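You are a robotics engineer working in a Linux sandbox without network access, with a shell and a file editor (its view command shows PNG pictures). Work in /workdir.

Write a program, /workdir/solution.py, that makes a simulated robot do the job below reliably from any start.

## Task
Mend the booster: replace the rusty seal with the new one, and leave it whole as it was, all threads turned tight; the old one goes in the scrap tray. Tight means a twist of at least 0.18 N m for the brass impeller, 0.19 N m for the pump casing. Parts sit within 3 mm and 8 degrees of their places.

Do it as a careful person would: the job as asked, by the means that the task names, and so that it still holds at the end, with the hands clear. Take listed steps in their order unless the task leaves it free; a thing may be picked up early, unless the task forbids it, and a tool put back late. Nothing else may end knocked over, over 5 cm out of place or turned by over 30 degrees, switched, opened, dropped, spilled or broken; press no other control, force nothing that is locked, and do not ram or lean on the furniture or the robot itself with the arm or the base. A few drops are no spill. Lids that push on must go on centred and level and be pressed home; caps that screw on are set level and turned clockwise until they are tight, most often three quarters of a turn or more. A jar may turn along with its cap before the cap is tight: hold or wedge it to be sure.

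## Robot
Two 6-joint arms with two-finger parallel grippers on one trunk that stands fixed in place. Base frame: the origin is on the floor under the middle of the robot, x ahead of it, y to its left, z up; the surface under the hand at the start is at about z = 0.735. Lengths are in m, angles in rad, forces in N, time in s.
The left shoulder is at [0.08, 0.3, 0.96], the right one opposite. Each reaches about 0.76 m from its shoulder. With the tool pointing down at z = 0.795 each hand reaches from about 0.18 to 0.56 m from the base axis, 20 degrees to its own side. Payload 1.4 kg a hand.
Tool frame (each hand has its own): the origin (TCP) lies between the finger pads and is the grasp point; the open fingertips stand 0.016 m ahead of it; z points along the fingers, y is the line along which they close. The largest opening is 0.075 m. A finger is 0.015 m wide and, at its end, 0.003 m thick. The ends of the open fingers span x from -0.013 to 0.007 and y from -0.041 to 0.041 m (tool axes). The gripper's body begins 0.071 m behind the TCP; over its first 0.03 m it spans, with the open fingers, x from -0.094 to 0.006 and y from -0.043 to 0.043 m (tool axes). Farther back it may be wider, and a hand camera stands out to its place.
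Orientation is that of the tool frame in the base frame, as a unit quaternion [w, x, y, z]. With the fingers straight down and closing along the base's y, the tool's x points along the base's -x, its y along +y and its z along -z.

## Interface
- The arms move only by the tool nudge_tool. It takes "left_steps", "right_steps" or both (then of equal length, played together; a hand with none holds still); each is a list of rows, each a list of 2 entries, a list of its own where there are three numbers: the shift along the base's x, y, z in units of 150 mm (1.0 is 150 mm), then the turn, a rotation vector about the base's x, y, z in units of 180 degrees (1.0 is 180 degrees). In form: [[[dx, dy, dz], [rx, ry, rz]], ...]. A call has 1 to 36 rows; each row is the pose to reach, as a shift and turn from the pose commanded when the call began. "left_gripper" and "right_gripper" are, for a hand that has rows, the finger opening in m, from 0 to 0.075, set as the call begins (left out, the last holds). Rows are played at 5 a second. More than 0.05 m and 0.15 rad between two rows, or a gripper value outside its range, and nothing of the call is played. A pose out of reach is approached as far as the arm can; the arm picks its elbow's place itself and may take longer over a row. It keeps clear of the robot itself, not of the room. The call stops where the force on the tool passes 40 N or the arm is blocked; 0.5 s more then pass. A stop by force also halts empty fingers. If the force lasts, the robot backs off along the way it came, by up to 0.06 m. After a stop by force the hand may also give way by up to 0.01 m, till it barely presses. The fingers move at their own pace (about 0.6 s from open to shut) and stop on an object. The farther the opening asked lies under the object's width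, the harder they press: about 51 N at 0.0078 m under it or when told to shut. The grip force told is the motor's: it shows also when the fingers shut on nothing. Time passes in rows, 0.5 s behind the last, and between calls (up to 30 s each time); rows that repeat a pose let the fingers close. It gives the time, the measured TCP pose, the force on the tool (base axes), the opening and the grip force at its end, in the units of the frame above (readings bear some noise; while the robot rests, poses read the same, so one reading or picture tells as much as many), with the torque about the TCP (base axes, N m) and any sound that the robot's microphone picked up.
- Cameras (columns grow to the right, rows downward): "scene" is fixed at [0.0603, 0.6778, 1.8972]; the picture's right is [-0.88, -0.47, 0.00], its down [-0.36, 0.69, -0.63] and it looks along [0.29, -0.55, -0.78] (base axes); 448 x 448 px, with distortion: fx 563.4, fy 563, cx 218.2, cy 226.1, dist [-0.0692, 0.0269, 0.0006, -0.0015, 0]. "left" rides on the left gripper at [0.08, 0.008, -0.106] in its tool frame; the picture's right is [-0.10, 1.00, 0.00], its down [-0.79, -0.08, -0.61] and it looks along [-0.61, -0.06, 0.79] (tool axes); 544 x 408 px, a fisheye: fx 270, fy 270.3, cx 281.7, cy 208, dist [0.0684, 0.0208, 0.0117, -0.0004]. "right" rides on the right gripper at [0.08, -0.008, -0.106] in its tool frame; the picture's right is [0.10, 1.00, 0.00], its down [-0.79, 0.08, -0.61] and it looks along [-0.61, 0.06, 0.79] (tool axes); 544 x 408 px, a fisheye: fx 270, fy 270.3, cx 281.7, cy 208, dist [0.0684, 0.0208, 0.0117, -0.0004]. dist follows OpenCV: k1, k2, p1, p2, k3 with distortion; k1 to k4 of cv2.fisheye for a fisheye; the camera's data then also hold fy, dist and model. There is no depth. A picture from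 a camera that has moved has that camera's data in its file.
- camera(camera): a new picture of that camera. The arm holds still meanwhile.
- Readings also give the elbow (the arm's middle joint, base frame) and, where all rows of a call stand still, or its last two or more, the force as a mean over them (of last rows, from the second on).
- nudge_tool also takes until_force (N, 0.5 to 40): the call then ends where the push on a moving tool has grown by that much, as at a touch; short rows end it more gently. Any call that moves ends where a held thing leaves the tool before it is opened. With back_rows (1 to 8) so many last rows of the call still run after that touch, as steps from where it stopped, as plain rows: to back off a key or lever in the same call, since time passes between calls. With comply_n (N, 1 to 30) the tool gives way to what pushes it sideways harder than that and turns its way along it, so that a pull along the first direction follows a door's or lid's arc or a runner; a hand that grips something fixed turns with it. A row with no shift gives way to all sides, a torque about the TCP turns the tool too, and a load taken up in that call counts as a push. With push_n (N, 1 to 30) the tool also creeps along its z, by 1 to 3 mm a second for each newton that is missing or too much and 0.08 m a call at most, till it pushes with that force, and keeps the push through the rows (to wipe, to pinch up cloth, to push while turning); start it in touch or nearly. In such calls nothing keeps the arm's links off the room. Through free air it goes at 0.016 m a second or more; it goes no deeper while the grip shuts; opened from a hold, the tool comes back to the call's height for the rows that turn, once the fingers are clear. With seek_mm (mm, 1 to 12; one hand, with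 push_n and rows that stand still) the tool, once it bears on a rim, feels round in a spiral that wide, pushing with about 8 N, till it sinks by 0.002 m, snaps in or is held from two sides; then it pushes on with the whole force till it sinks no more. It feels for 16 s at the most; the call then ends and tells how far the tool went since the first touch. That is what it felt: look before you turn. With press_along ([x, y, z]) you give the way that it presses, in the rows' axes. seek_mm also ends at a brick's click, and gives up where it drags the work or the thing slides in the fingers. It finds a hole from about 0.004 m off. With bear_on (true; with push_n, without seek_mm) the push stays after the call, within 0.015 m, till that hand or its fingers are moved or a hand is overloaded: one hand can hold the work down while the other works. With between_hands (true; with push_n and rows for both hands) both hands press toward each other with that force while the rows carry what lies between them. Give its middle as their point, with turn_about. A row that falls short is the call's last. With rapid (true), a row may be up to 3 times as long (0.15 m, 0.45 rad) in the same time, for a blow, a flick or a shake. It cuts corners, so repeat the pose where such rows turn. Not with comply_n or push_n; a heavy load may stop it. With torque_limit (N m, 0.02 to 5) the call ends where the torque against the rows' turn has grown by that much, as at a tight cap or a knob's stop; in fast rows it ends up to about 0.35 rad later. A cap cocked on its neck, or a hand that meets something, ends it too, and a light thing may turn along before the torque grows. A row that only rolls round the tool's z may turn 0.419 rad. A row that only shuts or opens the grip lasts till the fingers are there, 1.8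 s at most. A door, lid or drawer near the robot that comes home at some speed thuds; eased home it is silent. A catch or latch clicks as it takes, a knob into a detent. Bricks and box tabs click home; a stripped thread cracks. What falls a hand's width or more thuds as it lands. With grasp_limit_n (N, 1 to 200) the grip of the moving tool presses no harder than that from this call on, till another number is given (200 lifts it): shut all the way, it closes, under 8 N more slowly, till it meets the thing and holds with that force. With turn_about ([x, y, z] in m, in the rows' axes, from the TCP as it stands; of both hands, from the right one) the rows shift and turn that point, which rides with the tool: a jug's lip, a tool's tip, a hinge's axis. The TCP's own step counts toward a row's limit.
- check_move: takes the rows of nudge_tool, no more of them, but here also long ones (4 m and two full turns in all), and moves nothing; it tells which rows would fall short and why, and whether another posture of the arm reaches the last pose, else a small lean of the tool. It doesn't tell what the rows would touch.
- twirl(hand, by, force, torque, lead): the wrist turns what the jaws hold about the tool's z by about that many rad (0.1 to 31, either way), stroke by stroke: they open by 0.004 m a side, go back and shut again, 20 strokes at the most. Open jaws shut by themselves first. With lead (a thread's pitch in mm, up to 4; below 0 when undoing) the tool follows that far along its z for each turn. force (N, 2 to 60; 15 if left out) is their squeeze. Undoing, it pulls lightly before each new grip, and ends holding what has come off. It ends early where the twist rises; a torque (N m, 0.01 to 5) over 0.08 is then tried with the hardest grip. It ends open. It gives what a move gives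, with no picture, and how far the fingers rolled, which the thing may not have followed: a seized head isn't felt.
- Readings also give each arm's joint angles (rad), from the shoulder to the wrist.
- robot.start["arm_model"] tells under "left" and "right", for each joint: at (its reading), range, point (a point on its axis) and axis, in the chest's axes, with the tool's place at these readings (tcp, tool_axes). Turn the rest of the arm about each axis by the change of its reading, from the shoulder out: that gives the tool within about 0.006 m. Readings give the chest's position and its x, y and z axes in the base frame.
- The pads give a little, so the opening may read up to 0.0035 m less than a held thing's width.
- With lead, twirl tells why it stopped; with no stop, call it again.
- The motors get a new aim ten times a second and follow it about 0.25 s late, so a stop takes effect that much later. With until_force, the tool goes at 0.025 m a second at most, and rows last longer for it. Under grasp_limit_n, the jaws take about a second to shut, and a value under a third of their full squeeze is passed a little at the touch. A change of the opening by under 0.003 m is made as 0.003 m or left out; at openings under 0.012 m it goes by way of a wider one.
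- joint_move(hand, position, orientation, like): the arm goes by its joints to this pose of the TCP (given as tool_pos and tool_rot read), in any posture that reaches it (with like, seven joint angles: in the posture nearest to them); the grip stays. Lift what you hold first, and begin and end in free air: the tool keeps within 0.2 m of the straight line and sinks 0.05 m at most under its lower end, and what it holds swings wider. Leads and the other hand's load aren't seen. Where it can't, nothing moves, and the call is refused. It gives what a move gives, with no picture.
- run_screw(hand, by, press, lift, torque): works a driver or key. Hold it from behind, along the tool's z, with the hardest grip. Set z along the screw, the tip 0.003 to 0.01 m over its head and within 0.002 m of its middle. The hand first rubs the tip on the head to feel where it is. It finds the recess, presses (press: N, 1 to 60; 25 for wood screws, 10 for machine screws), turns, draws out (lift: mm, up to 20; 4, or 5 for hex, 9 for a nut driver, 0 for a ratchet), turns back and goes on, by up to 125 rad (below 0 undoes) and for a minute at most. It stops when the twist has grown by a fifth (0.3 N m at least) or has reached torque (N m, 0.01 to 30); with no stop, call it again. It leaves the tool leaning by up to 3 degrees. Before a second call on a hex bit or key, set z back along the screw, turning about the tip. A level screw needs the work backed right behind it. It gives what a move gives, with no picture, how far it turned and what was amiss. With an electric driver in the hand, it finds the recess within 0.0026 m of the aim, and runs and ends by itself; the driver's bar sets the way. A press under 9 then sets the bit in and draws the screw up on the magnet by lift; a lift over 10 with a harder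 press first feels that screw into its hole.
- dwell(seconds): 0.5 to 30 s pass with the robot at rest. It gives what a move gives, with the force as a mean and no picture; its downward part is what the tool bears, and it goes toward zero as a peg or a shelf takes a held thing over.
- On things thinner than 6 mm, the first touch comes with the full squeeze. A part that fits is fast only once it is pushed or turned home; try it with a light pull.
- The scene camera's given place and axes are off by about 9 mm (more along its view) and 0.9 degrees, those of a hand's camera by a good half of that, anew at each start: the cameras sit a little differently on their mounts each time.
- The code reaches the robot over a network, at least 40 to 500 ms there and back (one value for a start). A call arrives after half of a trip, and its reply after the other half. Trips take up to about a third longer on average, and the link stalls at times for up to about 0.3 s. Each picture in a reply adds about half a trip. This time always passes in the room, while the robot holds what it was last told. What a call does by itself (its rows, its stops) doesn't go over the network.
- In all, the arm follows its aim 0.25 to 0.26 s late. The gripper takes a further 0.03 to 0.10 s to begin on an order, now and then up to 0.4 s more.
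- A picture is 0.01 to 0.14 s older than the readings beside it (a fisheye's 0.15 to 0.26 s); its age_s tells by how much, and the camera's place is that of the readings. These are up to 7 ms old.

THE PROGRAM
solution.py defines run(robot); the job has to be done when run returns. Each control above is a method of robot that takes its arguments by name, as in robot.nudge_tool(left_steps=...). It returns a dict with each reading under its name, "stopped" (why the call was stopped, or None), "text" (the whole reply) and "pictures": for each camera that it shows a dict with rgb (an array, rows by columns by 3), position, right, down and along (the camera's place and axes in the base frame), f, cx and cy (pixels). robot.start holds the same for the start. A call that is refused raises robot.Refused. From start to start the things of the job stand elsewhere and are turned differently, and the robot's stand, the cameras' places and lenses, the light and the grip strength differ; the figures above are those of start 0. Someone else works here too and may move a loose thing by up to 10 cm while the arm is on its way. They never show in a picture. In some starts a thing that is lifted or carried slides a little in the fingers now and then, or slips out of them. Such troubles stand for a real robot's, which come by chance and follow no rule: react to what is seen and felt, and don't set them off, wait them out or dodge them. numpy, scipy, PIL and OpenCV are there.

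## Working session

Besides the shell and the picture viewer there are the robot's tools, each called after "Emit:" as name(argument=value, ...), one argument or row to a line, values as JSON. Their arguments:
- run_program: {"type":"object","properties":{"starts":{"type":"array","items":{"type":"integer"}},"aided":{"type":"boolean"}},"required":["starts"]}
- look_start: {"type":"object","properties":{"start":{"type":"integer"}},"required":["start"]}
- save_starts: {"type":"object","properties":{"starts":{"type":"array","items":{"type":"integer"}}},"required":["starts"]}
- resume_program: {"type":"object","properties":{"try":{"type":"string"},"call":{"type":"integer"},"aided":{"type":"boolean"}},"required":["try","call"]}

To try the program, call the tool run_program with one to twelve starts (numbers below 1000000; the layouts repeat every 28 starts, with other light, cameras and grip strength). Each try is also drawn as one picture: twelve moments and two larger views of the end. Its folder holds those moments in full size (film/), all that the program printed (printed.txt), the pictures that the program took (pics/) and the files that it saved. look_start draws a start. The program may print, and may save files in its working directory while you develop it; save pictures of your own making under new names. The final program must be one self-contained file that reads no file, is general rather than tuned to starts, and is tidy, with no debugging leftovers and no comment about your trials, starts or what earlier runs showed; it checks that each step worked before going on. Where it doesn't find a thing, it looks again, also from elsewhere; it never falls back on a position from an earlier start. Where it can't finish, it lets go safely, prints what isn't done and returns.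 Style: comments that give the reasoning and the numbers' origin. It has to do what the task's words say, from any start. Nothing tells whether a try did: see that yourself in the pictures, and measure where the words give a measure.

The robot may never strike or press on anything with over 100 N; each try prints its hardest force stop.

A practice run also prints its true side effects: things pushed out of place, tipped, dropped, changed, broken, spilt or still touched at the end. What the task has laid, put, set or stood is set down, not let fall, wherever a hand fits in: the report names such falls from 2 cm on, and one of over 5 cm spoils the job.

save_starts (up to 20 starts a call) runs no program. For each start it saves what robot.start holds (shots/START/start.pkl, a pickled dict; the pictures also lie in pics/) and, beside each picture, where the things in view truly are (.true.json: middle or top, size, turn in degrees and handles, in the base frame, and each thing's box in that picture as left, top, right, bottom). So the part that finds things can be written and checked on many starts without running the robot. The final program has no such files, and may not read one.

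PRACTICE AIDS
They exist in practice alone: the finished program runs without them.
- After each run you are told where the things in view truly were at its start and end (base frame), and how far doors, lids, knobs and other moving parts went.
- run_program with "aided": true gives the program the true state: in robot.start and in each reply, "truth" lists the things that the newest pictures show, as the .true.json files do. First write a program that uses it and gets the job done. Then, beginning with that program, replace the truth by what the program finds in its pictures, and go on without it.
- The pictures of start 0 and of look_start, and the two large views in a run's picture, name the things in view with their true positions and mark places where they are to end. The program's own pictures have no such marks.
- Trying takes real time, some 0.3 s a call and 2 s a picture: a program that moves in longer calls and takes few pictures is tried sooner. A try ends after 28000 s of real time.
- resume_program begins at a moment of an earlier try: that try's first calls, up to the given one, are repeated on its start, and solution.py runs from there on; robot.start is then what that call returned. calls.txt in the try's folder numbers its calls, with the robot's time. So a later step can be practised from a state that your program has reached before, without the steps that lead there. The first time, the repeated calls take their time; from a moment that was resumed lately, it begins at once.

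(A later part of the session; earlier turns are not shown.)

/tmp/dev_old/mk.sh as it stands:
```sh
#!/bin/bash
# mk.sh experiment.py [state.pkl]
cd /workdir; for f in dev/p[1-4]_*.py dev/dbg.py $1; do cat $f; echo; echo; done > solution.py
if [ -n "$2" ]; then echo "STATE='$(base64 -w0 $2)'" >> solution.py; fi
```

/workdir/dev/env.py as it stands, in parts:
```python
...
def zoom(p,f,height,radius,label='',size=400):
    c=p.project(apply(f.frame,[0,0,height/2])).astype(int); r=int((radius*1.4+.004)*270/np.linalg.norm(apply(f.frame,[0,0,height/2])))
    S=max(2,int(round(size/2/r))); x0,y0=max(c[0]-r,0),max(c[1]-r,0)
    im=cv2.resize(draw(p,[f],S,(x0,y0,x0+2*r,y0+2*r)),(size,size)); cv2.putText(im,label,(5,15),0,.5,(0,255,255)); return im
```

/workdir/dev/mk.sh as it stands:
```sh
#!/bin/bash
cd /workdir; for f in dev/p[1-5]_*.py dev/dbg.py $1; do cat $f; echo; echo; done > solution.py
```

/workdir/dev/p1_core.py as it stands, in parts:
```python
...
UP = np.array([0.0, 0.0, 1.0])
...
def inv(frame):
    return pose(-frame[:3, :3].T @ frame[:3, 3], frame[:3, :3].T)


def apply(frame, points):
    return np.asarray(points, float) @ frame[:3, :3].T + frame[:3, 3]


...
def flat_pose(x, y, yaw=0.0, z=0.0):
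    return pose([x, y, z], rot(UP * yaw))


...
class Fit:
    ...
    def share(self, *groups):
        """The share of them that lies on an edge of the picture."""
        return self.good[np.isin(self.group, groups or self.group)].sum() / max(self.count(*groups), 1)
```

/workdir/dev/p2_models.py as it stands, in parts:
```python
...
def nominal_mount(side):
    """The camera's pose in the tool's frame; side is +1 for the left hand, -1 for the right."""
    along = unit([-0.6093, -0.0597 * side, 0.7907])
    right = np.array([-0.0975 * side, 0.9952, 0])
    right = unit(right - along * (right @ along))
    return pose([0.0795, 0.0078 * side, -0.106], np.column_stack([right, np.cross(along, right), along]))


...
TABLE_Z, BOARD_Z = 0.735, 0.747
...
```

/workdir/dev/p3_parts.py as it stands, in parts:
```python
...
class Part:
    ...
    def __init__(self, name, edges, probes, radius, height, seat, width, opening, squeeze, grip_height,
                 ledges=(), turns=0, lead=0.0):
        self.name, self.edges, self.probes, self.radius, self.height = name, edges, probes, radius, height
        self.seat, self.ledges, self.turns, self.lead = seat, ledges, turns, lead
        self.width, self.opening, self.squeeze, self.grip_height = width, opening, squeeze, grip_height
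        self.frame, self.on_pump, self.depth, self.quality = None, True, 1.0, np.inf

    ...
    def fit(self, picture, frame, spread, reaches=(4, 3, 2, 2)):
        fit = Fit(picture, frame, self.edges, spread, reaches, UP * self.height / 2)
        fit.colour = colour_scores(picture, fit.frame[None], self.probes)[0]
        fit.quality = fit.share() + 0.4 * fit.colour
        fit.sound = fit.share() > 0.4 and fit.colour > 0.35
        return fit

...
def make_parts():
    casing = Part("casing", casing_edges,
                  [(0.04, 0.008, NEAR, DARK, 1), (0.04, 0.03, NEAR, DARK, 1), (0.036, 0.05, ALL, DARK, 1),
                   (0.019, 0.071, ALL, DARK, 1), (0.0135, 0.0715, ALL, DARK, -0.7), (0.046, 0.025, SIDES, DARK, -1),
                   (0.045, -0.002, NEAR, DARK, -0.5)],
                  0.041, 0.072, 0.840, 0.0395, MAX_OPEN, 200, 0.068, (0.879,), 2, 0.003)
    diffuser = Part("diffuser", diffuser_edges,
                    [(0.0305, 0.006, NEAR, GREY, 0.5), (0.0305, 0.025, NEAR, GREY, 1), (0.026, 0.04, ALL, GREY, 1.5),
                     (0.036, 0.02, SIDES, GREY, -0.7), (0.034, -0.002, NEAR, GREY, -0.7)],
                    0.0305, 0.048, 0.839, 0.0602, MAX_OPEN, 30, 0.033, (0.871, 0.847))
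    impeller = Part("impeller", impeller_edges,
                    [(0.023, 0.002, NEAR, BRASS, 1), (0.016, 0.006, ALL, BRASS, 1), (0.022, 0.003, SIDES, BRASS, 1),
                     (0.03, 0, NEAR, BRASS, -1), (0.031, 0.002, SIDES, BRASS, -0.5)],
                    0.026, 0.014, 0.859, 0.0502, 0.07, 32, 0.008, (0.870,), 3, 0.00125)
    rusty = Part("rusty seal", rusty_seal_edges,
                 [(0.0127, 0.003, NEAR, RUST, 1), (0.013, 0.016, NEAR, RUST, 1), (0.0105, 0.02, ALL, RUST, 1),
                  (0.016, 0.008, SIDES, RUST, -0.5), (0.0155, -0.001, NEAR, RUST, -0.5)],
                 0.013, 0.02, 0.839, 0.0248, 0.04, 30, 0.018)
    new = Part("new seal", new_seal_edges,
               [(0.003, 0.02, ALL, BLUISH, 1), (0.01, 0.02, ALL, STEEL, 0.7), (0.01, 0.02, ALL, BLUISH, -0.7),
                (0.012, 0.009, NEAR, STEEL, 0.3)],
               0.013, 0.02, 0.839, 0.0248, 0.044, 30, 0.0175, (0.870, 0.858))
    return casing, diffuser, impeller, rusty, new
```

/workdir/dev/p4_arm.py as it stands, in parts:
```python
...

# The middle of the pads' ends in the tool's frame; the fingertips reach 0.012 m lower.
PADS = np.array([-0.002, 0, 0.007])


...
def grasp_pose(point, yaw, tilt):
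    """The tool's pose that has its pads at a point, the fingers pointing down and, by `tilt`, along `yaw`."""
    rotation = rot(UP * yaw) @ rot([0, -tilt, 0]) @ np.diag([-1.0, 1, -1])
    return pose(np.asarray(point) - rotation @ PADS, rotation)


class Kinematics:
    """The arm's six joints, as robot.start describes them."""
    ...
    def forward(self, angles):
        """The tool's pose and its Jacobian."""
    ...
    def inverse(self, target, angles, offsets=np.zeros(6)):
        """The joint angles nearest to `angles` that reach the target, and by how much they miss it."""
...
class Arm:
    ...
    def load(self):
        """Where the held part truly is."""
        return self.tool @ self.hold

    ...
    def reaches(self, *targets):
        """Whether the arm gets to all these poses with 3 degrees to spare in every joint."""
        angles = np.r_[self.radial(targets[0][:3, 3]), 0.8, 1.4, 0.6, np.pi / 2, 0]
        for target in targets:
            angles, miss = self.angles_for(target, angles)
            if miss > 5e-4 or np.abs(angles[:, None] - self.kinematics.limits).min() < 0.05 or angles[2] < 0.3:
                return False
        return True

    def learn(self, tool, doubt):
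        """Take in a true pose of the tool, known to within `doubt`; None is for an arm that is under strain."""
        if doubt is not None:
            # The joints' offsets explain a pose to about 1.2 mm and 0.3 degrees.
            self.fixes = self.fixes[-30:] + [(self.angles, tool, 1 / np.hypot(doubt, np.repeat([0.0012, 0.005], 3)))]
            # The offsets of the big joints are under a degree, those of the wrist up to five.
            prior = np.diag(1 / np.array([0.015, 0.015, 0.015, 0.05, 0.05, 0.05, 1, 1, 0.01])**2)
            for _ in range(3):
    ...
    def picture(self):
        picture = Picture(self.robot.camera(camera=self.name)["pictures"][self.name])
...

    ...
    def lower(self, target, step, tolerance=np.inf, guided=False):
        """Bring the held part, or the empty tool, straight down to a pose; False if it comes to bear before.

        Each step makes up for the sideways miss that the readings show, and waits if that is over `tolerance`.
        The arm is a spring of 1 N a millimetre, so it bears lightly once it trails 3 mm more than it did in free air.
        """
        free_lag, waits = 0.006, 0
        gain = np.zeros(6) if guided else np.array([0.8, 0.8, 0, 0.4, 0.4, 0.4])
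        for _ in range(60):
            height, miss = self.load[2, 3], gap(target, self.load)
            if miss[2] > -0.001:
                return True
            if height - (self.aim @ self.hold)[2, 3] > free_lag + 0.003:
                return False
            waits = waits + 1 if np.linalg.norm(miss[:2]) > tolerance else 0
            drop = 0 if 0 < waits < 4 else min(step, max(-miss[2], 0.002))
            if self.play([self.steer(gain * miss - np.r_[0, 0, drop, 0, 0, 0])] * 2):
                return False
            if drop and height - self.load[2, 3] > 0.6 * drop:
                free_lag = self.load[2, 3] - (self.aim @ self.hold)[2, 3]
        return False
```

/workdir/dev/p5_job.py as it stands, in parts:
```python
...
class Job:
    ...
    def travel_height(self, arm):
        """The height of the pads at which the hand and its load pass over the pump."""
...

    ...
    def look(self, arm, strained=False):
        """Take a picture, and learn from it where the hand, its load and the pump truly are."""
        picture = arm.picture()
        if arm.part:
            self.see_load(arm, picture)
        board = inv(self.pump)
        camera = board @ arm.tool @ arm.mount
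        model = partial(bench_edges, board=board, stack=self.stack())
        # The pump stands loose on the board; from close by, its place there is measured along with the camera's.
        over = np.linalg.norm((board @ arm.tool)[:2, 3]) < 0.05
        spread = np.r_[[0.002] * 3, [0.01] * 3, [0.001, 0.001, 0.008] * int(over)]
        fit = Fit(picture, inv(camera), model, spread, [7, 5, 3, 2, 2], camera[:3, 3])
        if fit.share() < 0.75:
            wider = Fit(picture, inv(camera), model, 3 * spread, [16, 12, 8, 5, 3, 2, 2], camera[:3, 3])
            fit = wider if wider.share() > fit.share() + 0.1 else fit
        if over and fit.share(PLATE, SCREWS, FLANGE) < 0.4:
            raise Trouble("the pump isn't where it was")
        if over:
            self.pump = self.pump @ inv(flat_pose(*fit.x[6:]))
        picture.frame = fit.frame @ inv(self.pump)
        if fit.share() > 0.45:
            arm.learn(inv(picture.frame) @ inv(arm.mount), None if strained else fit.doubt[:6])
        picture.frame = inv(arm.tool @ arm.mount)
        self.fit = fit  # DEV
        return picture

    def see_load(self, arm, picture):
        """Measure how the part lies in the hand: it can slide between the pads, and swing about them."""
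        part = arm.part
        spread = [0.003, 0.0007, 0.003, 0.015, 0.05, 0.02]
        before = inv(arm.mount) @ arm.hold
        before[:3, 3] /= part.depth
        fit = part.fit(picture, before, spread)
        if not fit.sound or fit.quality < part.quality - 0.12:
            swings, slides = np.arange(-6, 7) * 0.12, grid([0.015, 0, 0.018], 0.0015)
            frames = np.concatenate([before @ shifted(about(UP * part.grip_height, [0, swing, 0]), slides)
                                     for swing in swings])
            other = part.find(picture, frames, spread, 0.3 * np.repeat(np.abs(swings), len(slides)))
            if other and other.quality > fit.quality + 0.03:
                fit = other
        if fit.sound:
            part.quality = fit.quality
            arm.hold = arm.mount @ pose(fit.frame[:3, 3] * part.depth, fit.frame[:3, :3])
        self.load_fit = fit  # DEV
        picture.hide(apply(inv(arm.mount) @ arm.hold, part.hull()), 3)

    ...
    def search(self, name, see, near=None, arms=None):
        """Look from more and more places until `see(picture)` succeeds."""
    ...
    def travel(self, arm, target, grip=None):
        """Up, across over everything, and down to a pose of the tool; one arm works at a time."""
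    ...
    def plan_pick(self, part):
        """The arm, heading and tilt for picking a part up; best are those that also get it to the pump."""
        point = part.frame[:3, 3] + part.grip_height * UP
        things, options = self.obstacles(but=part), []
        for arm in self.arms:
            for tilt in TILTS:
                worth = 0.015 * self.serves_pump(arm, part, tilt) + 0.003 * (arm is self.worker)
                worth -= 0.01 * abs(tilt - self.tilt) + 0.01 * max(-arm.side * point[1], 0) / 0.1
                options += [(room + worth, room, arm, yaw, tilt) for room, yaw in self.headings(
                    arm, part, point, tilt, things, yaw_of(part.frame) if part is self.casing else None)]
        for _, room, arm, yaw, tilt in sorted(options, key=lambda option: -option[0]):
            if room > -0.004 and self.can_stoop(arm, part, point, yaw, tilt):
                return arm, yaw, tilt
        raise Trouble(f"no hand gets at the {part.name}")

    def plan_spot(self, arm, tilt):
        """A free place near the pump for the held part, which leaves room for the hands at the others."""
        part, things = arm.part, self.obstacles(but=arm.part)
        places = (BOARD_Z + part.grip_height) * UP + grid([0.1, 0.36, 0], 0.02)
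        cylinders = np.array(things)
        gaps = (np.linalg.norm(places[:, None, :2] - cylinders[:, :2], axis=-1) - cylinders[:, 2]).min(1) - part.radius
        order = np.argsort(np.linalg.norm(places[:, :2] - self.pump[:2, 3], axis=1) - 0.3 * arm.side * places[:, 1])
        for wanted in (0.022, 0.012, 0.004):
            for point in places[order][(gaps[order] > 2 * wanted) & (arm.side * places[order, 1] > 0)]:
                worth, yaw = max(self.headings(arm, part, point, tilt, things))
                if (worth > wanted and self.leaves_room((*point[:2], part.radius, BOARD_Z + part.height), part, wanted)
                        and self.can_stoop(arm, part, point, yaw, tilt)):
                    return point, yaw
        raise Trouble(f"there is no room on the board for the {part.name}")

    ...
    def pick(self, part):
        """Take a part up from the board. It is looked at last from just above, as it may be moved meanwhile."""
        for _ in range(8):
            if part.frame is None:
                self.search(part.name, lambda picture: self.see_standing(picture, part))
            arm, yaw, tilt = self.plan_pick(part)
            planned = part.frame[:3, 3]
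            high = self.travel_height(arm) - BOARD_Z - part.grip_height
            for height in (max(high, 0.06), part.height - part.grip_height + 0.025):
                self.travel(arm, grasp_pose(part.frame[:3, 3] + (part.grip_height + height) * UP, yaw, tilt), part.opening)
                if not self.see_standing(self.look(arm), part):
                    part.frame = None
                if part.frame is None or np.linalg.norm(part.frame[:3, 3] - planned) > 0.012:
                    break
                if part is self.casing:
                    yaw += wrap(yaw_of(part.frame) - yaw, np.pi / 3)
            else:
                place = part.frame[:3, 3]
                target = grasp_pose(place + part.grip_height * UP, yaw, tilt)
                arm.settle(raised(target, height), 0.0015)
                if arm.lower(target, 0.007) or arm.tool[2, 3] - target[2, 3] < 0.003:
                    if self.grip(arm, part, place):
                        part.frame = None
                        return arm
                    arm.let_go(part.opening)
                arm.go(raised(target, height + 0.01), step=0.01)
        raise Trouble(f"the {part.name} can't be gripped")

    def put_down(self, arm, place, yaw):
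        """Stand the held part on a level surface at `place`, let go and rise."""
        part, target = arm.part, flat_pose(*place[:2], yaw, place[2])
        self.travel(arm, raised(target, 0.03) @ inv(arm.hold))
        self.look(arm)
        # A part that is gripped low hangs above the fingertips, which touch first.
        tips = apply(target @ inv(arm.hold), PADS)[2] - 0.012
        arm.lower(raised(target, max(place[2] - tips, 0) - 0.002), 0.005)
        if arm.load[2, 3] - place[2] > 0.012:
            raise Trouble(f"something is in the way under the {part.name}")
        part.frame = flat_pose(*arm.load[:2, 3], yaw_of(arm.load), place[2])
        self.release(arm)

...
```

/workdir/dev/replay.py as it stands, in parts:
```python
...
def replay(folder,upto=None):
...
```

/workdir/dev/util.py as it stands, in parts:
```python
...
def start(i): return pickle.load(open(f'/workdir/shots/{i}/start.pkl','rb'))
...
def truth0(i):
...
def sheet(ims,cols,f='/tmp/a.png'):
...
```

```bash
cd /workdir; cat > /tmp/t.py <<'E'
exec(open('dev/env.py').read())
out=pickle.load(open('runs/022_start0/out.pkl','rb'))
st=start(0); K=Kinematics(st['arm_model']['left'],np.array(st['chest position']))
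print(K.points, K.axes, np.degrees(K.limits))
for ts,y,z,tilt,dy,r in out:
    t=r['text']; m=re.search(r'row (\d+): ([^;]*);',t)
    if not m: print(y,z,tilt,dy,t[:80]); continue
    k=int(m.group(1))-1; T=ts[k]
    q=np.r_[0,0.8,1.4,0.6,np.pi/2,0]
    for a in ts[:k+1]: q,miss=K.inverse(a,q)
    print(y,z,tilt,dy,'x',round(0.42-0.01*k,2),m.group(2)[-22:],'q',np.degrees(q).round(0),'cam',apply(T,[0.08,0,-0.106]).round(3),'wr',apply(T,[0,0,-0.2]).round(3))
E
python /tmp/t.py | cut -c1-170
```

```text
[[0.06   0.3    0.919 ]
 [0.08   0.2999 0.9599]
 [0.1977 0.2995 1.1962]
 [0.4412 0.2986 1.1306]
 [0.4796 0.2985 1.056 ]
 [0.4395 0.2985 1.0213]] [[ 0.      0.     -1.    ]
 [ 0.0035  1.      0.    ]
 [ 0.0035  1.      0.    ]
 [ 0.0035  1.      0.    ]
 [ 0.9999 -0.0035 -0.0154]
 [ 0.0154  0.004   0.9999]] [[-148.0002  173.    ]
 [ -88.      118.0001]
 [   2.0002  175.0002]
 [ -88.       88.    ]
 [   2.0002  178.0002]
 [-118.0001  118.0001]]
0.0 0.765 0 -0.7 x 0.23  meet the robot's body q [ 65.  37. 105.  38.  90. -36.] cam [0.245 0.081 0.878] wr [0.23  0.002 0.972]
0.0 0.765 0 0 x 0.22  meet the robot's body q [ 62.  38. 104.  38.  90.   0.] cam [0.181 0.072 0.878] wr [0.219 0.002 0.972]
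0.0 0.765 0 0.7 x 0.19  meet the robot's body q [ 62.  34. 110.  35.  90.  36.] cam [0.117 0.037 0.878] wr [0.188 0.001 0.972]
0.0 0.765 0.25 -0.7 x 0.23  meet the robot's body q [ 60.  29. 119.  21.  81. -39.] cam [0.25  0.106 0.854] wr [0.24  0.052 0.965]
0.0 0.765 0.25 0 x 0.22  meet the robot's body q [ 62.  27. 122.  17.  90.   0.] cam [0.169 0.095 0.854] wr [0.195 0.047 0.965]
0.0 0.765 0.25 0.7 x 0.28  meet the robot's body q [ 54.  33. 111.  24.  99.  39.] cam [0.176 0.025 0.854] wr [0.228 0.013 0.965]
0.0 0.765 0.47 -0.7 x 0.23  meet the robot's body q [ 56.  24. 130.   7.  71. -42.] cam [0.253 0.122 0.829] wr [0.248 0.094 0.949]
0.0 0.765 0.47 0 x 0.23  meet the robot's body q [ 60.  22. 135.  -3.  90.   0.] cam [0.169 0.108 0.829] wr [0.183 0.083 0.949]
0.0 0.765 0.47 0.7 x 0.31  meet the robot's body q [ 54.  31. 118.  11. 108.  41.] cam [0.188 0.022 0.829] wr [0.216 0.017 0.949]
0.0 0.83 0 -0.7 x 0.21  meet the robot's body q [ 68.  28. 103.  49.  90. -36.] cam [0.229 0.08  0.943] wr [0.21  0.002 1.037]
0.0 0.83 0 0 x 0.2  meet the robot's body q [ 65.  29. 102.  49.  90.   0.] cam [0.165 0.074 0.943] wr [0.199 0.002 1.037]
0.0 0.83 0 0.7 x 0.19  meet the robot's body q [ 62.  26. 105.  48.  90.  36.] cam [0.117 0.037 0.943] wr [0.188 0.001 1.037]
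0.0 0.83 0.25 -0.7 x 0.21  meet the robot's body q [ 63.  18. 116.  34.  81. -39.] cam [0.235 0.104 0.919] wr [0.222 0.052 1.03 ]
0.0 0.83 0.25 0 x 0.21  meet the robot's body q [ 63.  18. 118.  30.  90.   0.] cam [0.162 0.096 0.919] wr [0.186 0.048 1.03 ]
0.0 0.83 0.25 0.7 x 0.19  meet the robot's body q [ 67.  17. 118.  34.  99.  39.] cam [0.094 0.048 0.919] wr [0.142 0.024 1.03 ]
0.0 0.83 0.47 -0.7 x 0.2  meet the robot's body q [ 60.  11. 128.  21.  71. -42.] cam [0.232 0.12  0.894] wr [0.225 0.092 1.014]
0.0 0.83 0.47 0 x 0.21  meet the robot's body q [ 63.   9. 132.  12.  90.   0.] cam [0.154 0.111 0.894] wr [0.167 0.085 1.014]
0.0 0.83 0.47 0.7 x 0.2  meet the robot's body q [ 70.  11. 128.  21. 109.  42.] cam [0.087 0.052 0.894] wr [0.113 0.04  1.014]
0.0 0.92 0 -0.7 x 0.42 (1 is at the shoulder) q [ 43.  60.  26.  88.  90. -37.] cam [0.406 0.081 1.033] wr [0.42  0.002 1.127]
0.0 0.92 0 0 x 0.42 (1 is at the shoulder) q [40. 61. 25. 85. 90.  0.] cam [0.357 0.052 1.033] wr [0.418 0.001 1.127]
0.0 0.92 0 0.7 x 0.42 (1 is at the shoulder) q [37. 68. 11. 88. 90. 37.] cam [ 0.338 -0.     1.033] wr [ 0.418 -0.     1.127]
0.0 0.92 0.25 -0.7 every row is in reach
0.0 0.92 0.25 0 every row is in reach
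0.0 0.92 0.25 0.7 every row is in reach
0.0 0.92 0.47 -0.7 every row is in reach
0.0 0.92 0.47 0 every row is in reach
0.0 0.92 0.47 0.7 every row is in reach
0.1 0.765 0 -0.7 x 0.22  meet the robot's body q [ 57.  23. 130.  27.  90. -35.] cam [0.222 0.182 0.878] wr [0.22  0.102 0.972]
0.1 0.765 0 0 x 0.21  meet the robot's body q [ 53.  24. 129.  28.  90.   0.] cam [0.161 0.166 0.878] wr [0.209 0.102 0.972]
0.1 0.765 0 0.7 x 0.18  meet the robot's body q [ 53.  20. 135.  25.  90.  34.] cam [0.102 0.127 0.878] wr [0.178 0.101 0.972]
0.1 0.765 0.25 -0.7 x 0.22  meet the robot's body q [ 51.  14. 142.  13.  81. -40.] cam [0.223 0.207 0.854] wr [0.221 0.153 0.965]
0.1 0.765 0.25 0 x 0.24  meet the robot's body q [ 48.  16. 140.  10.  90.   0.] cam [0.168 0.18  0.854] wr [0.204 0.14  0.965]
0.1 0.765 0.25 0.7 x 0.28  meet the robot's body q [ 43.  21. 131.  16.  99.  39.] cam [0.173 0.104 0.854] wr [0.227 0.102 0.965]
0.1 0.765 0.47 -0.7 x 0.22  meet the robot's body q [ 45.  10. 151.   0.  71. -44.] cam [0.223 0.224 0.829] wr [0.222 0.196 0.949]
0.1 0.765 0.47 0 x 0.27  meet the robot's body q [ 44.  13. 148.  -8.  90.   0.] cam [0.18  0.186 0.829] wr [0.201 0.166 0.949]
0.1 0.765 0.47 0.7 x 0.31  meet the robot's body q [ 44.  20. 136.   4. 109.  42.] cam [0.186 0.097 0.829] wr [0.214 0.098 0.949]
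0.1 0.83 0 -0.7 x 0.21  meet the robot's body q [ 59.  12. 126.  42.  90. -35.] cam [0.215 0.182 0.943] wr [0.21  0.102 1.037]
0.1 0.83 0 0 x 0.2  meet the robot's body q [ 55.  12. 125.  42.  90.   0.] cam [0.153 0.167 0.943] wr [0.199 0.102 1.037]
0.1 0.83 0 0.7 x 0.18  meet the robot's body q [ 53.   9. 130.  42.  90.  34.] cam [0.102 0.127 0.943] wr [0.178 0.101 1.037]
0.1 0.83 0.25 -0.7 x 0.21  meet the robot's body q [ 53.   1. 137.  31.  81. -40.] cam [0.216 0.207 0.919] wr [0.213 0.153 1.03 ]
0.1 0.83 0.25 0 x 0.2  meet the robot's body q [ 55.  -1. 139.  27.  90.   0.] cam [0.138 0.188 0.919] wr [0.17  0.144 1.03 ]
0.1 0.83 0.25 0.7 x 0.19  meet the robot's body q [ 57.  -1. 139.  31.  99.  40.] cam [0.087 0.131 0.919] wr [0.139 0.115 1.03 ]
0.1 0.83 0.47 -0.7 x 0.21  meet the robot's body q [ 46.  -6. 146.  21.  71. -44.] cam [0.217 0.224 0.894] wr [0.215 0.195 1.014]
0.1 0.83 0.47 0 x 0.21  meet the robot's body q [ 53. -10. 151.  13.  90.   0.] cam [0.135 0.199 0.894] wr [0.153 0.176 1.014]
0.1 0.83 0.47 0.7 x 0.19  meet the robot's body q [ 64.  -9. 148.  21. 109.  44.] cam [0.071 0.136 0.894] wr [0.099 0.128 1.014]
0.1 0.92 0 -0.7 every row is in reach
0.1 0.92 0 0 every row is in reach
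0.1 0.92 0 0.7 every row is in reach
0.1 0.92 0.25 -0.7 every row is in reach
0.1 0.92 0.25 0 every row is in reach
0.1 0.92 0.25 0.7 every row is in reach
0.1 0.92 0.47 -0.7 every row is in reach
0.1 0.92 0.47 0 every row is in reach
0.1 0.92 0.47 0.7 every row is in reach
0.2 0.765 0 -0.7 x 0.22  meet the robot's body q [ 39.  12. 146.  22.  90. -33.] cam [0.195 0.278 0.878] wr [0.219 0.202 0.972]
0.2 0.765 0 0 x 0.2  meet the robot's body q [ 36.  11. 148.  21.  90.   0.] cam [0.133 0.248 0.878] wr [0.198 0.201 0.972]
0.2 0.765 0 0.7 x 0.18  meet the robot's body q [ 32.   7. 153.  20.  90.  32.] cam [0.098 0.2   0.878] wr [0.178 0.2   0.972]
0.2 0.765 0.25 -0.7 x 0.22  meet the robot's body q [ 32.   2. 157.  10.  81. -40.] cam [0.187 0.302 0.854] wr [0.204 0.251 0.965]
0.2 0.765 0.25 0 x 0.27  meet the robot's body q [ 25.  10. 148.   8.  90.   0.] cam [0.173 0.246 0.854] wr [0.222 0.223 0.965]
0.2 0.765 0.25 0.7 x 0.28  meet the robot's body q [ 25.  12. 145.  12.  99.  40.] cam [0.177 0.171 0.854] wr [0.229 0.186 0.965]
0.2 0.765 0.47 -0.7 x 0.23  meet the robot's body q [ 21.  -2. 164.  -1.  70. -46.] cam [0.189 0.317 0.829] wr [0.198 0.29  0.949]
0.2 0.765 0.47 0 x 0.3  meet the robot's body q [ 23.   8. 155. -10.  90.   0.] cam [0.185 0.248 0.829] wr [0.212 0.237 0.949]
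0.2 0.765 0.47 0.7 x 0.3  meet the robot's body q [ 29.  10. 150.   0. 109.  43.] cam [0.181 0.163 0.829] wr [0.209 0.171 0.949]
0.2 0.83 0 -0.7 x 0.21  meet the robot's body q [ 41.  -2. 142.  41.  90. -33.] cam [0.187 0.279 0.943] wr [0.209 0.202 1.037]
0.2 0.83 0 0 x 0.19  meet the robot's body q [ 38.  -4. 143.  41.  90.   0.] cam [0.125 0.25  0.943] wr [0.188 0.201 1.037]
0.2 0.83 0 0.7 x 0.17  meet the robot's body q [ 34. -10. 148.  42.  90.  32.] cam [0.088 0.203 0.943] wr [0.168 0.2   1.037]
0.2 0.83 0.25 -0.7 x 0.21  meet the robot's body q [ 33. -15. 151.  33.  81. -40.] cam [0.18  0.303 0.919] wr [0.195 0.251 1.03 ]
0.2 0.83 0.25 0 x 0.22  meet the robot's body q [ 32. -14. 150.  29.  90.   0.] cam [0.129 0.257 0.919] wr [0.175 0.228 1.03 ]
0.2 0.83 0.25 0.7 x 0.17  meet the robot's body q [ 43. -24. 156.  37.  99.  40.] cam [0.063 0.204 0.919] wr [0.117 0.202 1.03 ]
0.2 0.83 0.47 -0.7 x 0.21  meet the robot's body q [ 24. -25. 158.  28.  70. -47.] cam [0.175 0.319 0.894] wr [0.183 0.292 1.014]
0.2 0.83 0.47 0 x 0.22  meet the robot's body q [ 32. -29. 161.  20.  90.   0.] cam [0.115 0.266 0.894] wr [0.139 0.251 1.014]
0.2 0.83 0.47 0.7 x 0.19  meet the robot's body q [ 49. -30. 161.  32. 111.  48.] cam [0.066 0.194 0.894] wr [0.095 0.196 1.014]
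0.2 0.92 0 -0.7 every row is in reach
0.2 0.92 0 0 every row is in reach
0.2 0.92 0 0.7 every row is in reach
0.2 0.92 0.25 -0.7 every row is in reach
0.2 0.92 0.25 0 x 0.2  meet the robot's body q [ 36. -27. 136.  56.  90.   0.] cam [0.113 0.262 1.009] wr [0.157 0.231 1.12 ]
0.2 0.92 0.25 0.7 every row is in reach
0.2 0.92 0.47 -0.7 every row is in reach
0.2 0.92 0.47 0 x 0.24  meet the robot's body q [ 29. -32. 141.  44.  90.   0.] cam [0.131 0.26  0.984] wr [0.156 0.246 1.104]
0.2 0.92 0.47 0.7 every row is in reach
0.3 0.765 0 -0.7 x 0.2  meet the robot's body q [  9.   4. 157.  19.  90. -31.] cam [0.137 0.353 0.878] wr [0.198 0.301 0.972]
0.3 0.765 0 0 x 0.2  meet the robot's body q [  0.   5. 155.  20.  90.   0.] cam [0.118 0.3   0.878] wr [0.198 0.3   0.972]
0.3 0.765 0 0.7 x 0.2  meet the robot's body q [ -9.   4. 157.  19.  90.  31.] cam [0.137 0.247 0.878] wr [0.198 0.299 0.972]
0.3 0.765 0.25 -0.7 x 0.25  meet the robot's body q [ -0.   2. 157.  10.  81. -40.] cam [0.168 0.369 0.854] wr [0.209 0.334 0.965]
0.3 0.765 0.25 0 x 0.28  meet the robot's body q [  0.   8. 151.   7.  90.   0.] cam [0.173 0.3   0.854] wr [0.227 0.3   0.965]
0.3 0.765 0.25 0.7 x 0.26  meet the robot's body q [  0.   4. 155.  10.  99.  40.] cam [0.178 0.231 0.854] wr [0.219 0.266 0.965]
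0.3 0.765 0.47 -0.7 x 0.27  meet the robot's body q [ -8.   1. 161.  -1.  70. -45.] cam [0.175 0.38  0.829] wr [0.197 0.362 0.949]
0.3 0.765 0.47 0 x 0.31  meet the robot's body q [  0.   6. 157. -10.  90.   0.] cam [0.186 0.3   0.829] wr [0.214 0.3   0.949]
0.3 0.765 0.47 0.7 x 0.28  meet the robot's body q [  8.   3. 159.  -1. 110.  45.] cam [0.185 0.22  0.829] wr [0.207 0.238 0.949]
0.3 0.83 0 -0.7 x 0.19  meet the robot's body q [  9. -15. 152.  43.  90. -31.] cam [0.127 0.353 0.943] wr [0.188 0.301 1.037]
0.3 0.83 0 0 x 0.22  meet the robot's body q [  0.  -5. 144.  41.  90.   0.] cam [0.138 0.3   0.943] wr [0.218 0.3   1.037]
0.3 0.83 0 0.7 x 0.19  meet the robot's body q [ -9. -15. 152.  43.  90.  31.] cam [0.127 0.247 0.943] wr [0.188 0.299 1.037]
0.3 0.83 0.25 -0.7 x 0.2  meet the robot's body q [ -1. -27. 158.  38.  81. -40.] cam [0.118 0.369 0.919] wr [0.159 0.334 1.03 ]
0.3 0.83 0.25 0 x 0.25  meet the robot's body q [  0. -14. 150.  29.  90.   0.] cam [0.143 0.3   0.919] wr [0.197 0.3   1.03 ]
0.3 0.83 0.25 0.7 x 0.2  meet the robot's body q [  1. -27. 158.  38.  99.  40.] cam [0.118 0.231 0.919] wr [0.159 0.266 1.03 ]
0.3 0.83 0.47 -0.7 x 0.21  meet the robot's body q [-13. -35. 163.  35.  69. -49.] cam [0.115 0.38  0.894] wr [0.137 0.362 1.014]
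0.3 0.83 0.47 0 x 0.25  meet the robot's body q [  0. -28. 161.  20.  90.   0.] cam [0.126 0.3   0.894] wr [0.154 0.3   1.014]
0.3 0.83 0.47 0.7 x 0.21  meet the robot's body q [ 13. -35. 163.  35. 111.  49.] cam [0.115 0.22  0.894] wr [0.137 0.238 1.014]
0.3 0.92 0 -0.7 every row is in reach
0.3 0.92 0 0 x 0.18  meet the robot's body q [  0. -24. 136.  69.  90.   0.] cam [0.098 0.3   1.033] wr [0.178 0.3   1.127]
0.3 0.92 0 0.7 every row is in reach
0.3 0.92 0.25 -0.7 x 0.16  meet the robot's body q [ -1. -45. 143.  71.  81. -40.] cam [0.078 0.369 1.009] wr [0.119 0.334 1.12 ]
0.3 0.92 0.25 0 x 0.23  meet the robot's body q [  0. -27. 137.  56.  90.   0.] cam [0.123 0.3   1.009] wr [0.177 0.3   1.12 ]
0.3 0.92 0.25 0.7 x 0.16  meet the robot's body q [  1. -45. 143.  71.  99.  40.] cam [0.078 0.231 1.009] wr [0.119 0.266 1.12 ]
0.3 0.92 0.47 -0.7 x 0.18  meet the robot's body q [-17. -49. 145.  68.  68. -54.] cam [0.085 0.38  0.984] wr [0.107 0.362 1.104]
0.3 0.92 0.47 0 x 0.26  meet the robot's body q [  0. -34. 142.  45.  90.   0.] cam [0.136 0.3   0.984] wr [0.164 0.3   1.104]
0.3 0.92 0.47 0.7 x 0.17  meet the robot's body q [ 19. -51. 146.  70. 113.  56.] cam [0.075 0.22  0.984] wr [0.097 0.238 1.104]
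0.42 0.765 0 -0.7 x 0.17  meet the robot's body q [-40.   8. 152.  20.  90. -32.] cam [0.089 0.409 0.878] wr [0.168 0.42  0.972]
0.42 0.765 0 0 x 0.18  meet the robot's body q [-45.  10. 149.  21.  90.   0.] cam [0.122 0.362 0.878] wr [0.179 0.419 0.972]
0.42 0.765 0 0.7 x 0.22  meet the robot's body q [-44.  14. 143.  22.  90.  33.] cam [0.202 0.34  0.878] wr [0.22  0.418 0.972]
0.42 0.765 0.25 -0.7 x 0.24  meet the robot's body q [-34.   8. 151.  11.  81. -40.] cam [0.133 0.432 0.854] wr [0.187 0.426 0.965]
0.42 0.765 0.25 0 x 0.27  meet the robot's body q [-30.  11. 146.   8.  90.   0.] cam [0.177 0.367 0.854] wr [0.224 0.394 0.965]
0.42 0.765 0.25 0.7 x 0.22  meet the robot's body q [-36.   4. 155.  10.  99.  40.] cam [0.196 0.315 0.854] wr [0.208 0.368 0.965]
0.42 0.765 0.47 -0.7 x 0.25  meet the robot's body q [-40.   4. 158.  -1.  70. -45.] cam [0.127 0.437 0.829] wr [0.155 0.433 0.949]
0.42 0.765 0.47 0 x 0.3  meet the robot's body q [-27.   9. 153. -10.  90.   0.] cam [0.189 0.364 0.829] wr [0.215 0.377 0.949]
0.42 0.765 0.47 0.7 x 0.23  meet the robot's body q [-27.   1. 162.  -1. 110.  45.] cam [0.199 0.3   0.829] wr [0.206 0.328 0.949]
0.42 0.83 0 -0.7 x 0.16  meet the robot's body q [-42.  -8. 147.  41.  90. -32.] cam [0.079 0.406 0.943] wr [0.158 0.42  1.037]
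0.42 0.83 0 0 x 0.17  meet the robot's body q [-47.  -5. 144.  41.  90.   0.] cam [0.115 0.36  0.943] wr [0.169 0.419 1.037]
0.42 0.83 0 0.7 x 0.21  meet the robot's body q [-46.   0. 139.  41.  90.  33.] cam [0.194 0.34  0.943] wr [0.21  0.418 1.037]
0.42 0.83 0.25 -0.7 x 0.17  meet the robot's body q [-48. -20. 154.  35.  81. -40.] cam [0.063 0.406 0.919] wr [0.117 0.413 1.03 ]
0.42 0.83 0.25 0 x 0.21  meet the robot's body q [-39. -13. 150.  29.  90.   0.] cam [0.126 0.353 0.919] wr [0.168 0.387 1.03 ]
0.42 0.83 0.25 0.7 x 0.21  meet the robot's body q [-38. -12. 149.  32.  99.  40.] cam [0.189 0.315 0.919] wr [0.2   0.368 1.03 ]
0.42 0.83 0.47 -0.7 x 0.18  meet the robot's body q [-56. -28. 160.  30.  69. -48.] cam [0.056 0.409 0.894] wr [0.085 0.412 1.014]
0.42 0.83 0.47 0 x 0.21  meet the robot's body q [-39. -27. 161.  20.  90.   0.] cam [0.113 0.342 0.894] wr [0.135 0.36  1.014]
0.42 0.83 0.47 0.7 x 0.21  meet the robot's body q [-29. -21. 157.  26. 110.  46.] cam [0.186 0.298 0.894] wr [0.191 0.326 1.014]
0.42 0.92 0 -0.7 every row is in reach
0.42 0.92 0 0 every row is in reach
0.42 0.92 0 0.7 every row is in reach
0.42 0.92 0.25 -0.7 every row is in reach
0.42 0.92 0.25 0 x 0.18  meet the robot's body q [-45. -27. 137.  56.  90.   0.] cam [0.104 0.344 1.009] wr [0.142 0.382 1.12 ]
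0.42 0.92 0.25 0.7 every row is in reach
0.42 0.92 0.47 -0.7 every row is in reach
0.42 0.92 0.47 0 x 0.22  meet the robot's body q [-37. -34. 142.  45.  90.   0.] cam [0.121 0.345 0.984] wr [0.144 0.363 1.104]
0.42 0.92 0.47 0.7 every row is in reach
```

```bash
cd /workdir; cat > /tmp/t.py <<'E'
exec(open('dev/env.py').read()); exec(open('dev/replay.py').read())
for i in range(28):
    T=truth0(i); print(i,T['new seal']['centre'][:2],T['booster pump body']['centre'][:2],end=' | ')
print()
j,r=replay('runs/021_start2',187)
arm=j.left; part=arm.part; p=arm.picture()
before=inv(arm.mount)@arm.hold; spread = [0.003, 0.0007, 0.003, 0.015, 0.05, 0.02]
f=part.fit(p,before,spread); print(f.share(),f.colour,f.x, arm.hold[:3,3])
j.see_load(arm,p); g=j.load_fit; print(g.share(),g.colour,arm.hold[:3,3])
sheet([zoom(p,f,0.014,0.026,'prior',600),zoom(p,g,0.014,0.026,'chosen',600)],2)
E
python /tmp/t.py; grep -n "swing\|grip\|free" runs/021_start2/log.txt | tail -8 | cut -c1-200
```

```text
0 [0.398, 0.193] [0.439, 0.0] | 1 [0.38, 0.07] [0.439, -0.05] | 2 [0.281, 0.214] [0.389, 0.05] | 3 [0.416, 0.284] [0.439, 0.05] | 4 [0.303, 0.211] [0.439, 0.0] | 5 [0.334, 0.097] [0.439, -0.1] | 6 [0.276, 0.113] [0.389, -0.05] | 7 [0.463, 0.154] [0.439, 0.0] | 8 [0.27, 0.033] [0.339, -0.1] | 9 [0.339, 0.241] [0.489, 0.05] | 10 [0.299, 0.125] [0.439, -0.1] | 11 [0.293, 0.047] [0.439, -0.05] | 12 [0.352, 0.26] [0.489, 0.1] | 13 [0.285, 0.133] [0.439, 0.0] | 14 [0.347, 0.164] [0.389, -0.05] | 15 [0.484, 0.262] [0.489, 0.05] | 16 [0.362, 0.213] [0.389, 0.05] | 17 [0.374, 0.175] [0.389, 0.05] | 18 [0.269, 0.076] [0.389, 0.05] | 19 [0.44, 0.15] [0.439, -0.05] | 20 [0.291, 0.296] [0.389, 0.05] | 21 [0.232, 0.133] [0.389, -0.05] | 22 [0.386, 0.194] [0.439, 0.0] | 23 [0.381, 0.281] [0.389, 0.1] | 24 [0.403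, 0.13] [0.489, -0.1] | 25 [0.417, 0.062] [0.439, -0.1] | 26 [0.36, 0.174] [0.389, 0.05] | 27 [0.463, 0.044] [0.439, -0.05] | 
0.5609669852751114 0.673217367963726 [ 0.0008  0.0001  0.      0.0116  0.0157 -0.0002] [ 0.0006 -0.0001  0.0137]
0.5558132110252285 0.9463760423281835 [-0.0065 -0.0004  0.0209]
87: 166  396.0   grip True w 0.0508 pads-place [-0.7 -1.1 7.7]
88: 167  401.5   swing [131.8] made [131.0] lag [-0.8] T -0.02 F [0.4, 0.2, 0.7] w 0.0505 err [-0.7 0.5 1.1] ttilt 0 tyaw 104.0
91: 174  419.7   grip True w 0.0512 pads-place [0.3 0.6 9.2]
92: 175  425.3   swing [131.9] made [131.2] lag [-0.5] T -0.09 F [-1.6, 2.2, -3.8] w 0.0512 err [1.9 1.3 0.7] ttilt 0 tyaw -125.0
93: 177  428.6   free False [0.2]
96: 184  446.8   grip True w 0.0503 pads-place [0.3 0.7 7.2]
97: 185  452.2   swing [131.7] made [131.6] lag [-0.0] T -0.03 F [-0.8, 1.3, -1.2] w 0.0503 err [1.3 1.5 1.1] ttilt 0 tyaw 7.0
98: 186  454.2   free True [7.9]
```

View /tmp/a.png

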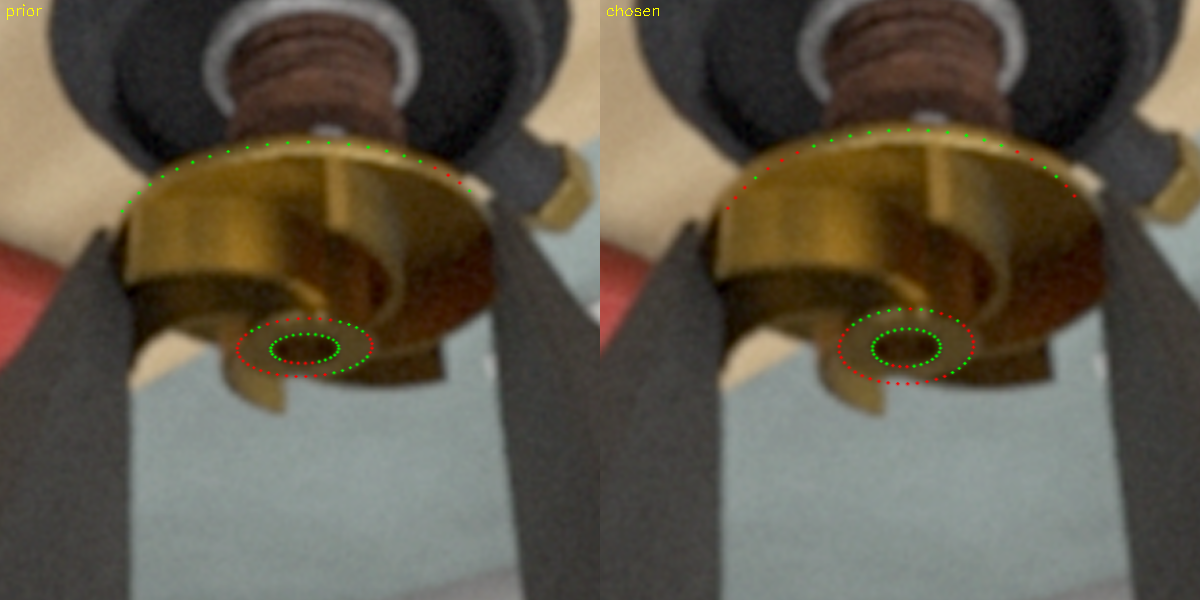

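```bash
cd /workdir; python - <<'E'
s=open('dev/p4_arm.py').read()
s=s.replace("""# The middle of the pads' ends in the tool's frame; the fingertips reach 0.012 m lower.
PADS = np.array([-0.002, 0, 0.007])
""","""# The middle of the pads' ends in the tool's frame, and how much lower the tilted hand's fingertips reach.
PADS, TIPS = np.array([-0.002, 0, 0.007]), 0.0135
""")
s=s.replace("""            if miss > 5e-4 or np.abs(angles[:, None] - self.kinematics.limits).min() < 0.05 or angles[2] < 0.3:
                return False
        return True
""","""            if miss > 5e-4 or np.abs(angles[:, None] - self.kinematics.limits).min() < 0.05 or angles[2] < 0.3:
                return False
            # By check_move, the robot keeps the fingers and the camera this far from its stand and its shoulder;
            # a centimetre is added for the corrections to a command.
            tool = self.kinematics.forward(angles)[0]
            x, y, z = apply(tool, nominal_mount(self.side)[:3, 3])
            if (tool[0, 3] < 0.225 or np.hypot(max(x - 0.14, 0), max(z - 0.825, 0)) < 0.06
                    or np.hypot(x - 0.06, abs(y) - 0.3) < 0.095):
                return False
        return True
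""")
s=s.replace("""        free_lag, waits = 0.006, 0
""","""        lags, waits = [], 0
""")
s=s.replace("""[2, 3] > free_lag + 0.003:""","""[2, 3] > max(lags, default=0.006) + 0.003:""")
s=s.replace("""                free_lag = self.load[2, 3] - (self.aim @ self.hold)[2, 3]
""","""                lags.append(self.load[2, 3] - (self.aim @ self.hold)[2, 3])
""")
open('dev/p4_arm.py','w').write(s)
s=open('dev/p5_job.py').read()
s=s.replace("""        if over:
            self.pump = self.pump @ inv(flat_pose(*fit.x[6:]))
""","""        if over and (np.linalg.norm(fit.x[6:8]) > 0.0015 or abs(fit.x[8]) > 0.01):
            self.pump = self.pump @ inv(flat_pose(*fit.x[6:]))
""")
s=s.replace("if other and other.quality > fit.quality + 0.03:","if other and (not fit.sound or other.share() > fit.share() + 0.08):")
s=s.replace("""        point = part.frame[:3, 3] + part.grip_height * UP
        things, options""","""        point = part.frame[:3, 3] + part.pick_height * UP
        things, options""")
s=s.replace("places = (BOARD_Z + part.grip_height) * UP","places = (BOARD_Z + part.pick_height) * UP")
s=s.replace("""            high = self.travel_height(arm) - BOARD_Z - part.grip_height
            for height in (max(high, 0.06), part.height - part.grip_height + 0.025):
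                self.travel(arm, grasp_pose(part.frame[:3, 3] + (part.grip_height + height) * UP, yaw, tilt), part.opening)""",
"""            high = self.travel_height(arm) - BOARD_Z - part.pick_height
            for height in (max(high, 0.06), part.height - part.pick_height + 0.025):
                self.travel(arm, grasp_pose(part.frame[:3, 3] + (part.pick_height + height) * UP, yaw, tilt), part.opening)""")
s=s.replace("target = grasp_pose(place + part.grip_height * UP, yaw, tilt)","target = grasp_pose(place + part.pick_height * UP, yaw, tilt)")
s=s.replace("PADS)[2] - 0.012\n","PADS)[2] - TIPS\n")
open('dev/p5_job.py','w').write(s)
s=open('dev/p3_parts.py').read()
s=s.replace("""        self.frame, self.on_pump, self.depth""","""        self.pick_height = max(grip_height, TIPS + 0.0005)
        self.frame, self.on_pump, self.depth""")
open('dev/p3_parts.py','w').write(s)
E
dev/mk.sh
```

```text
(no output)
```

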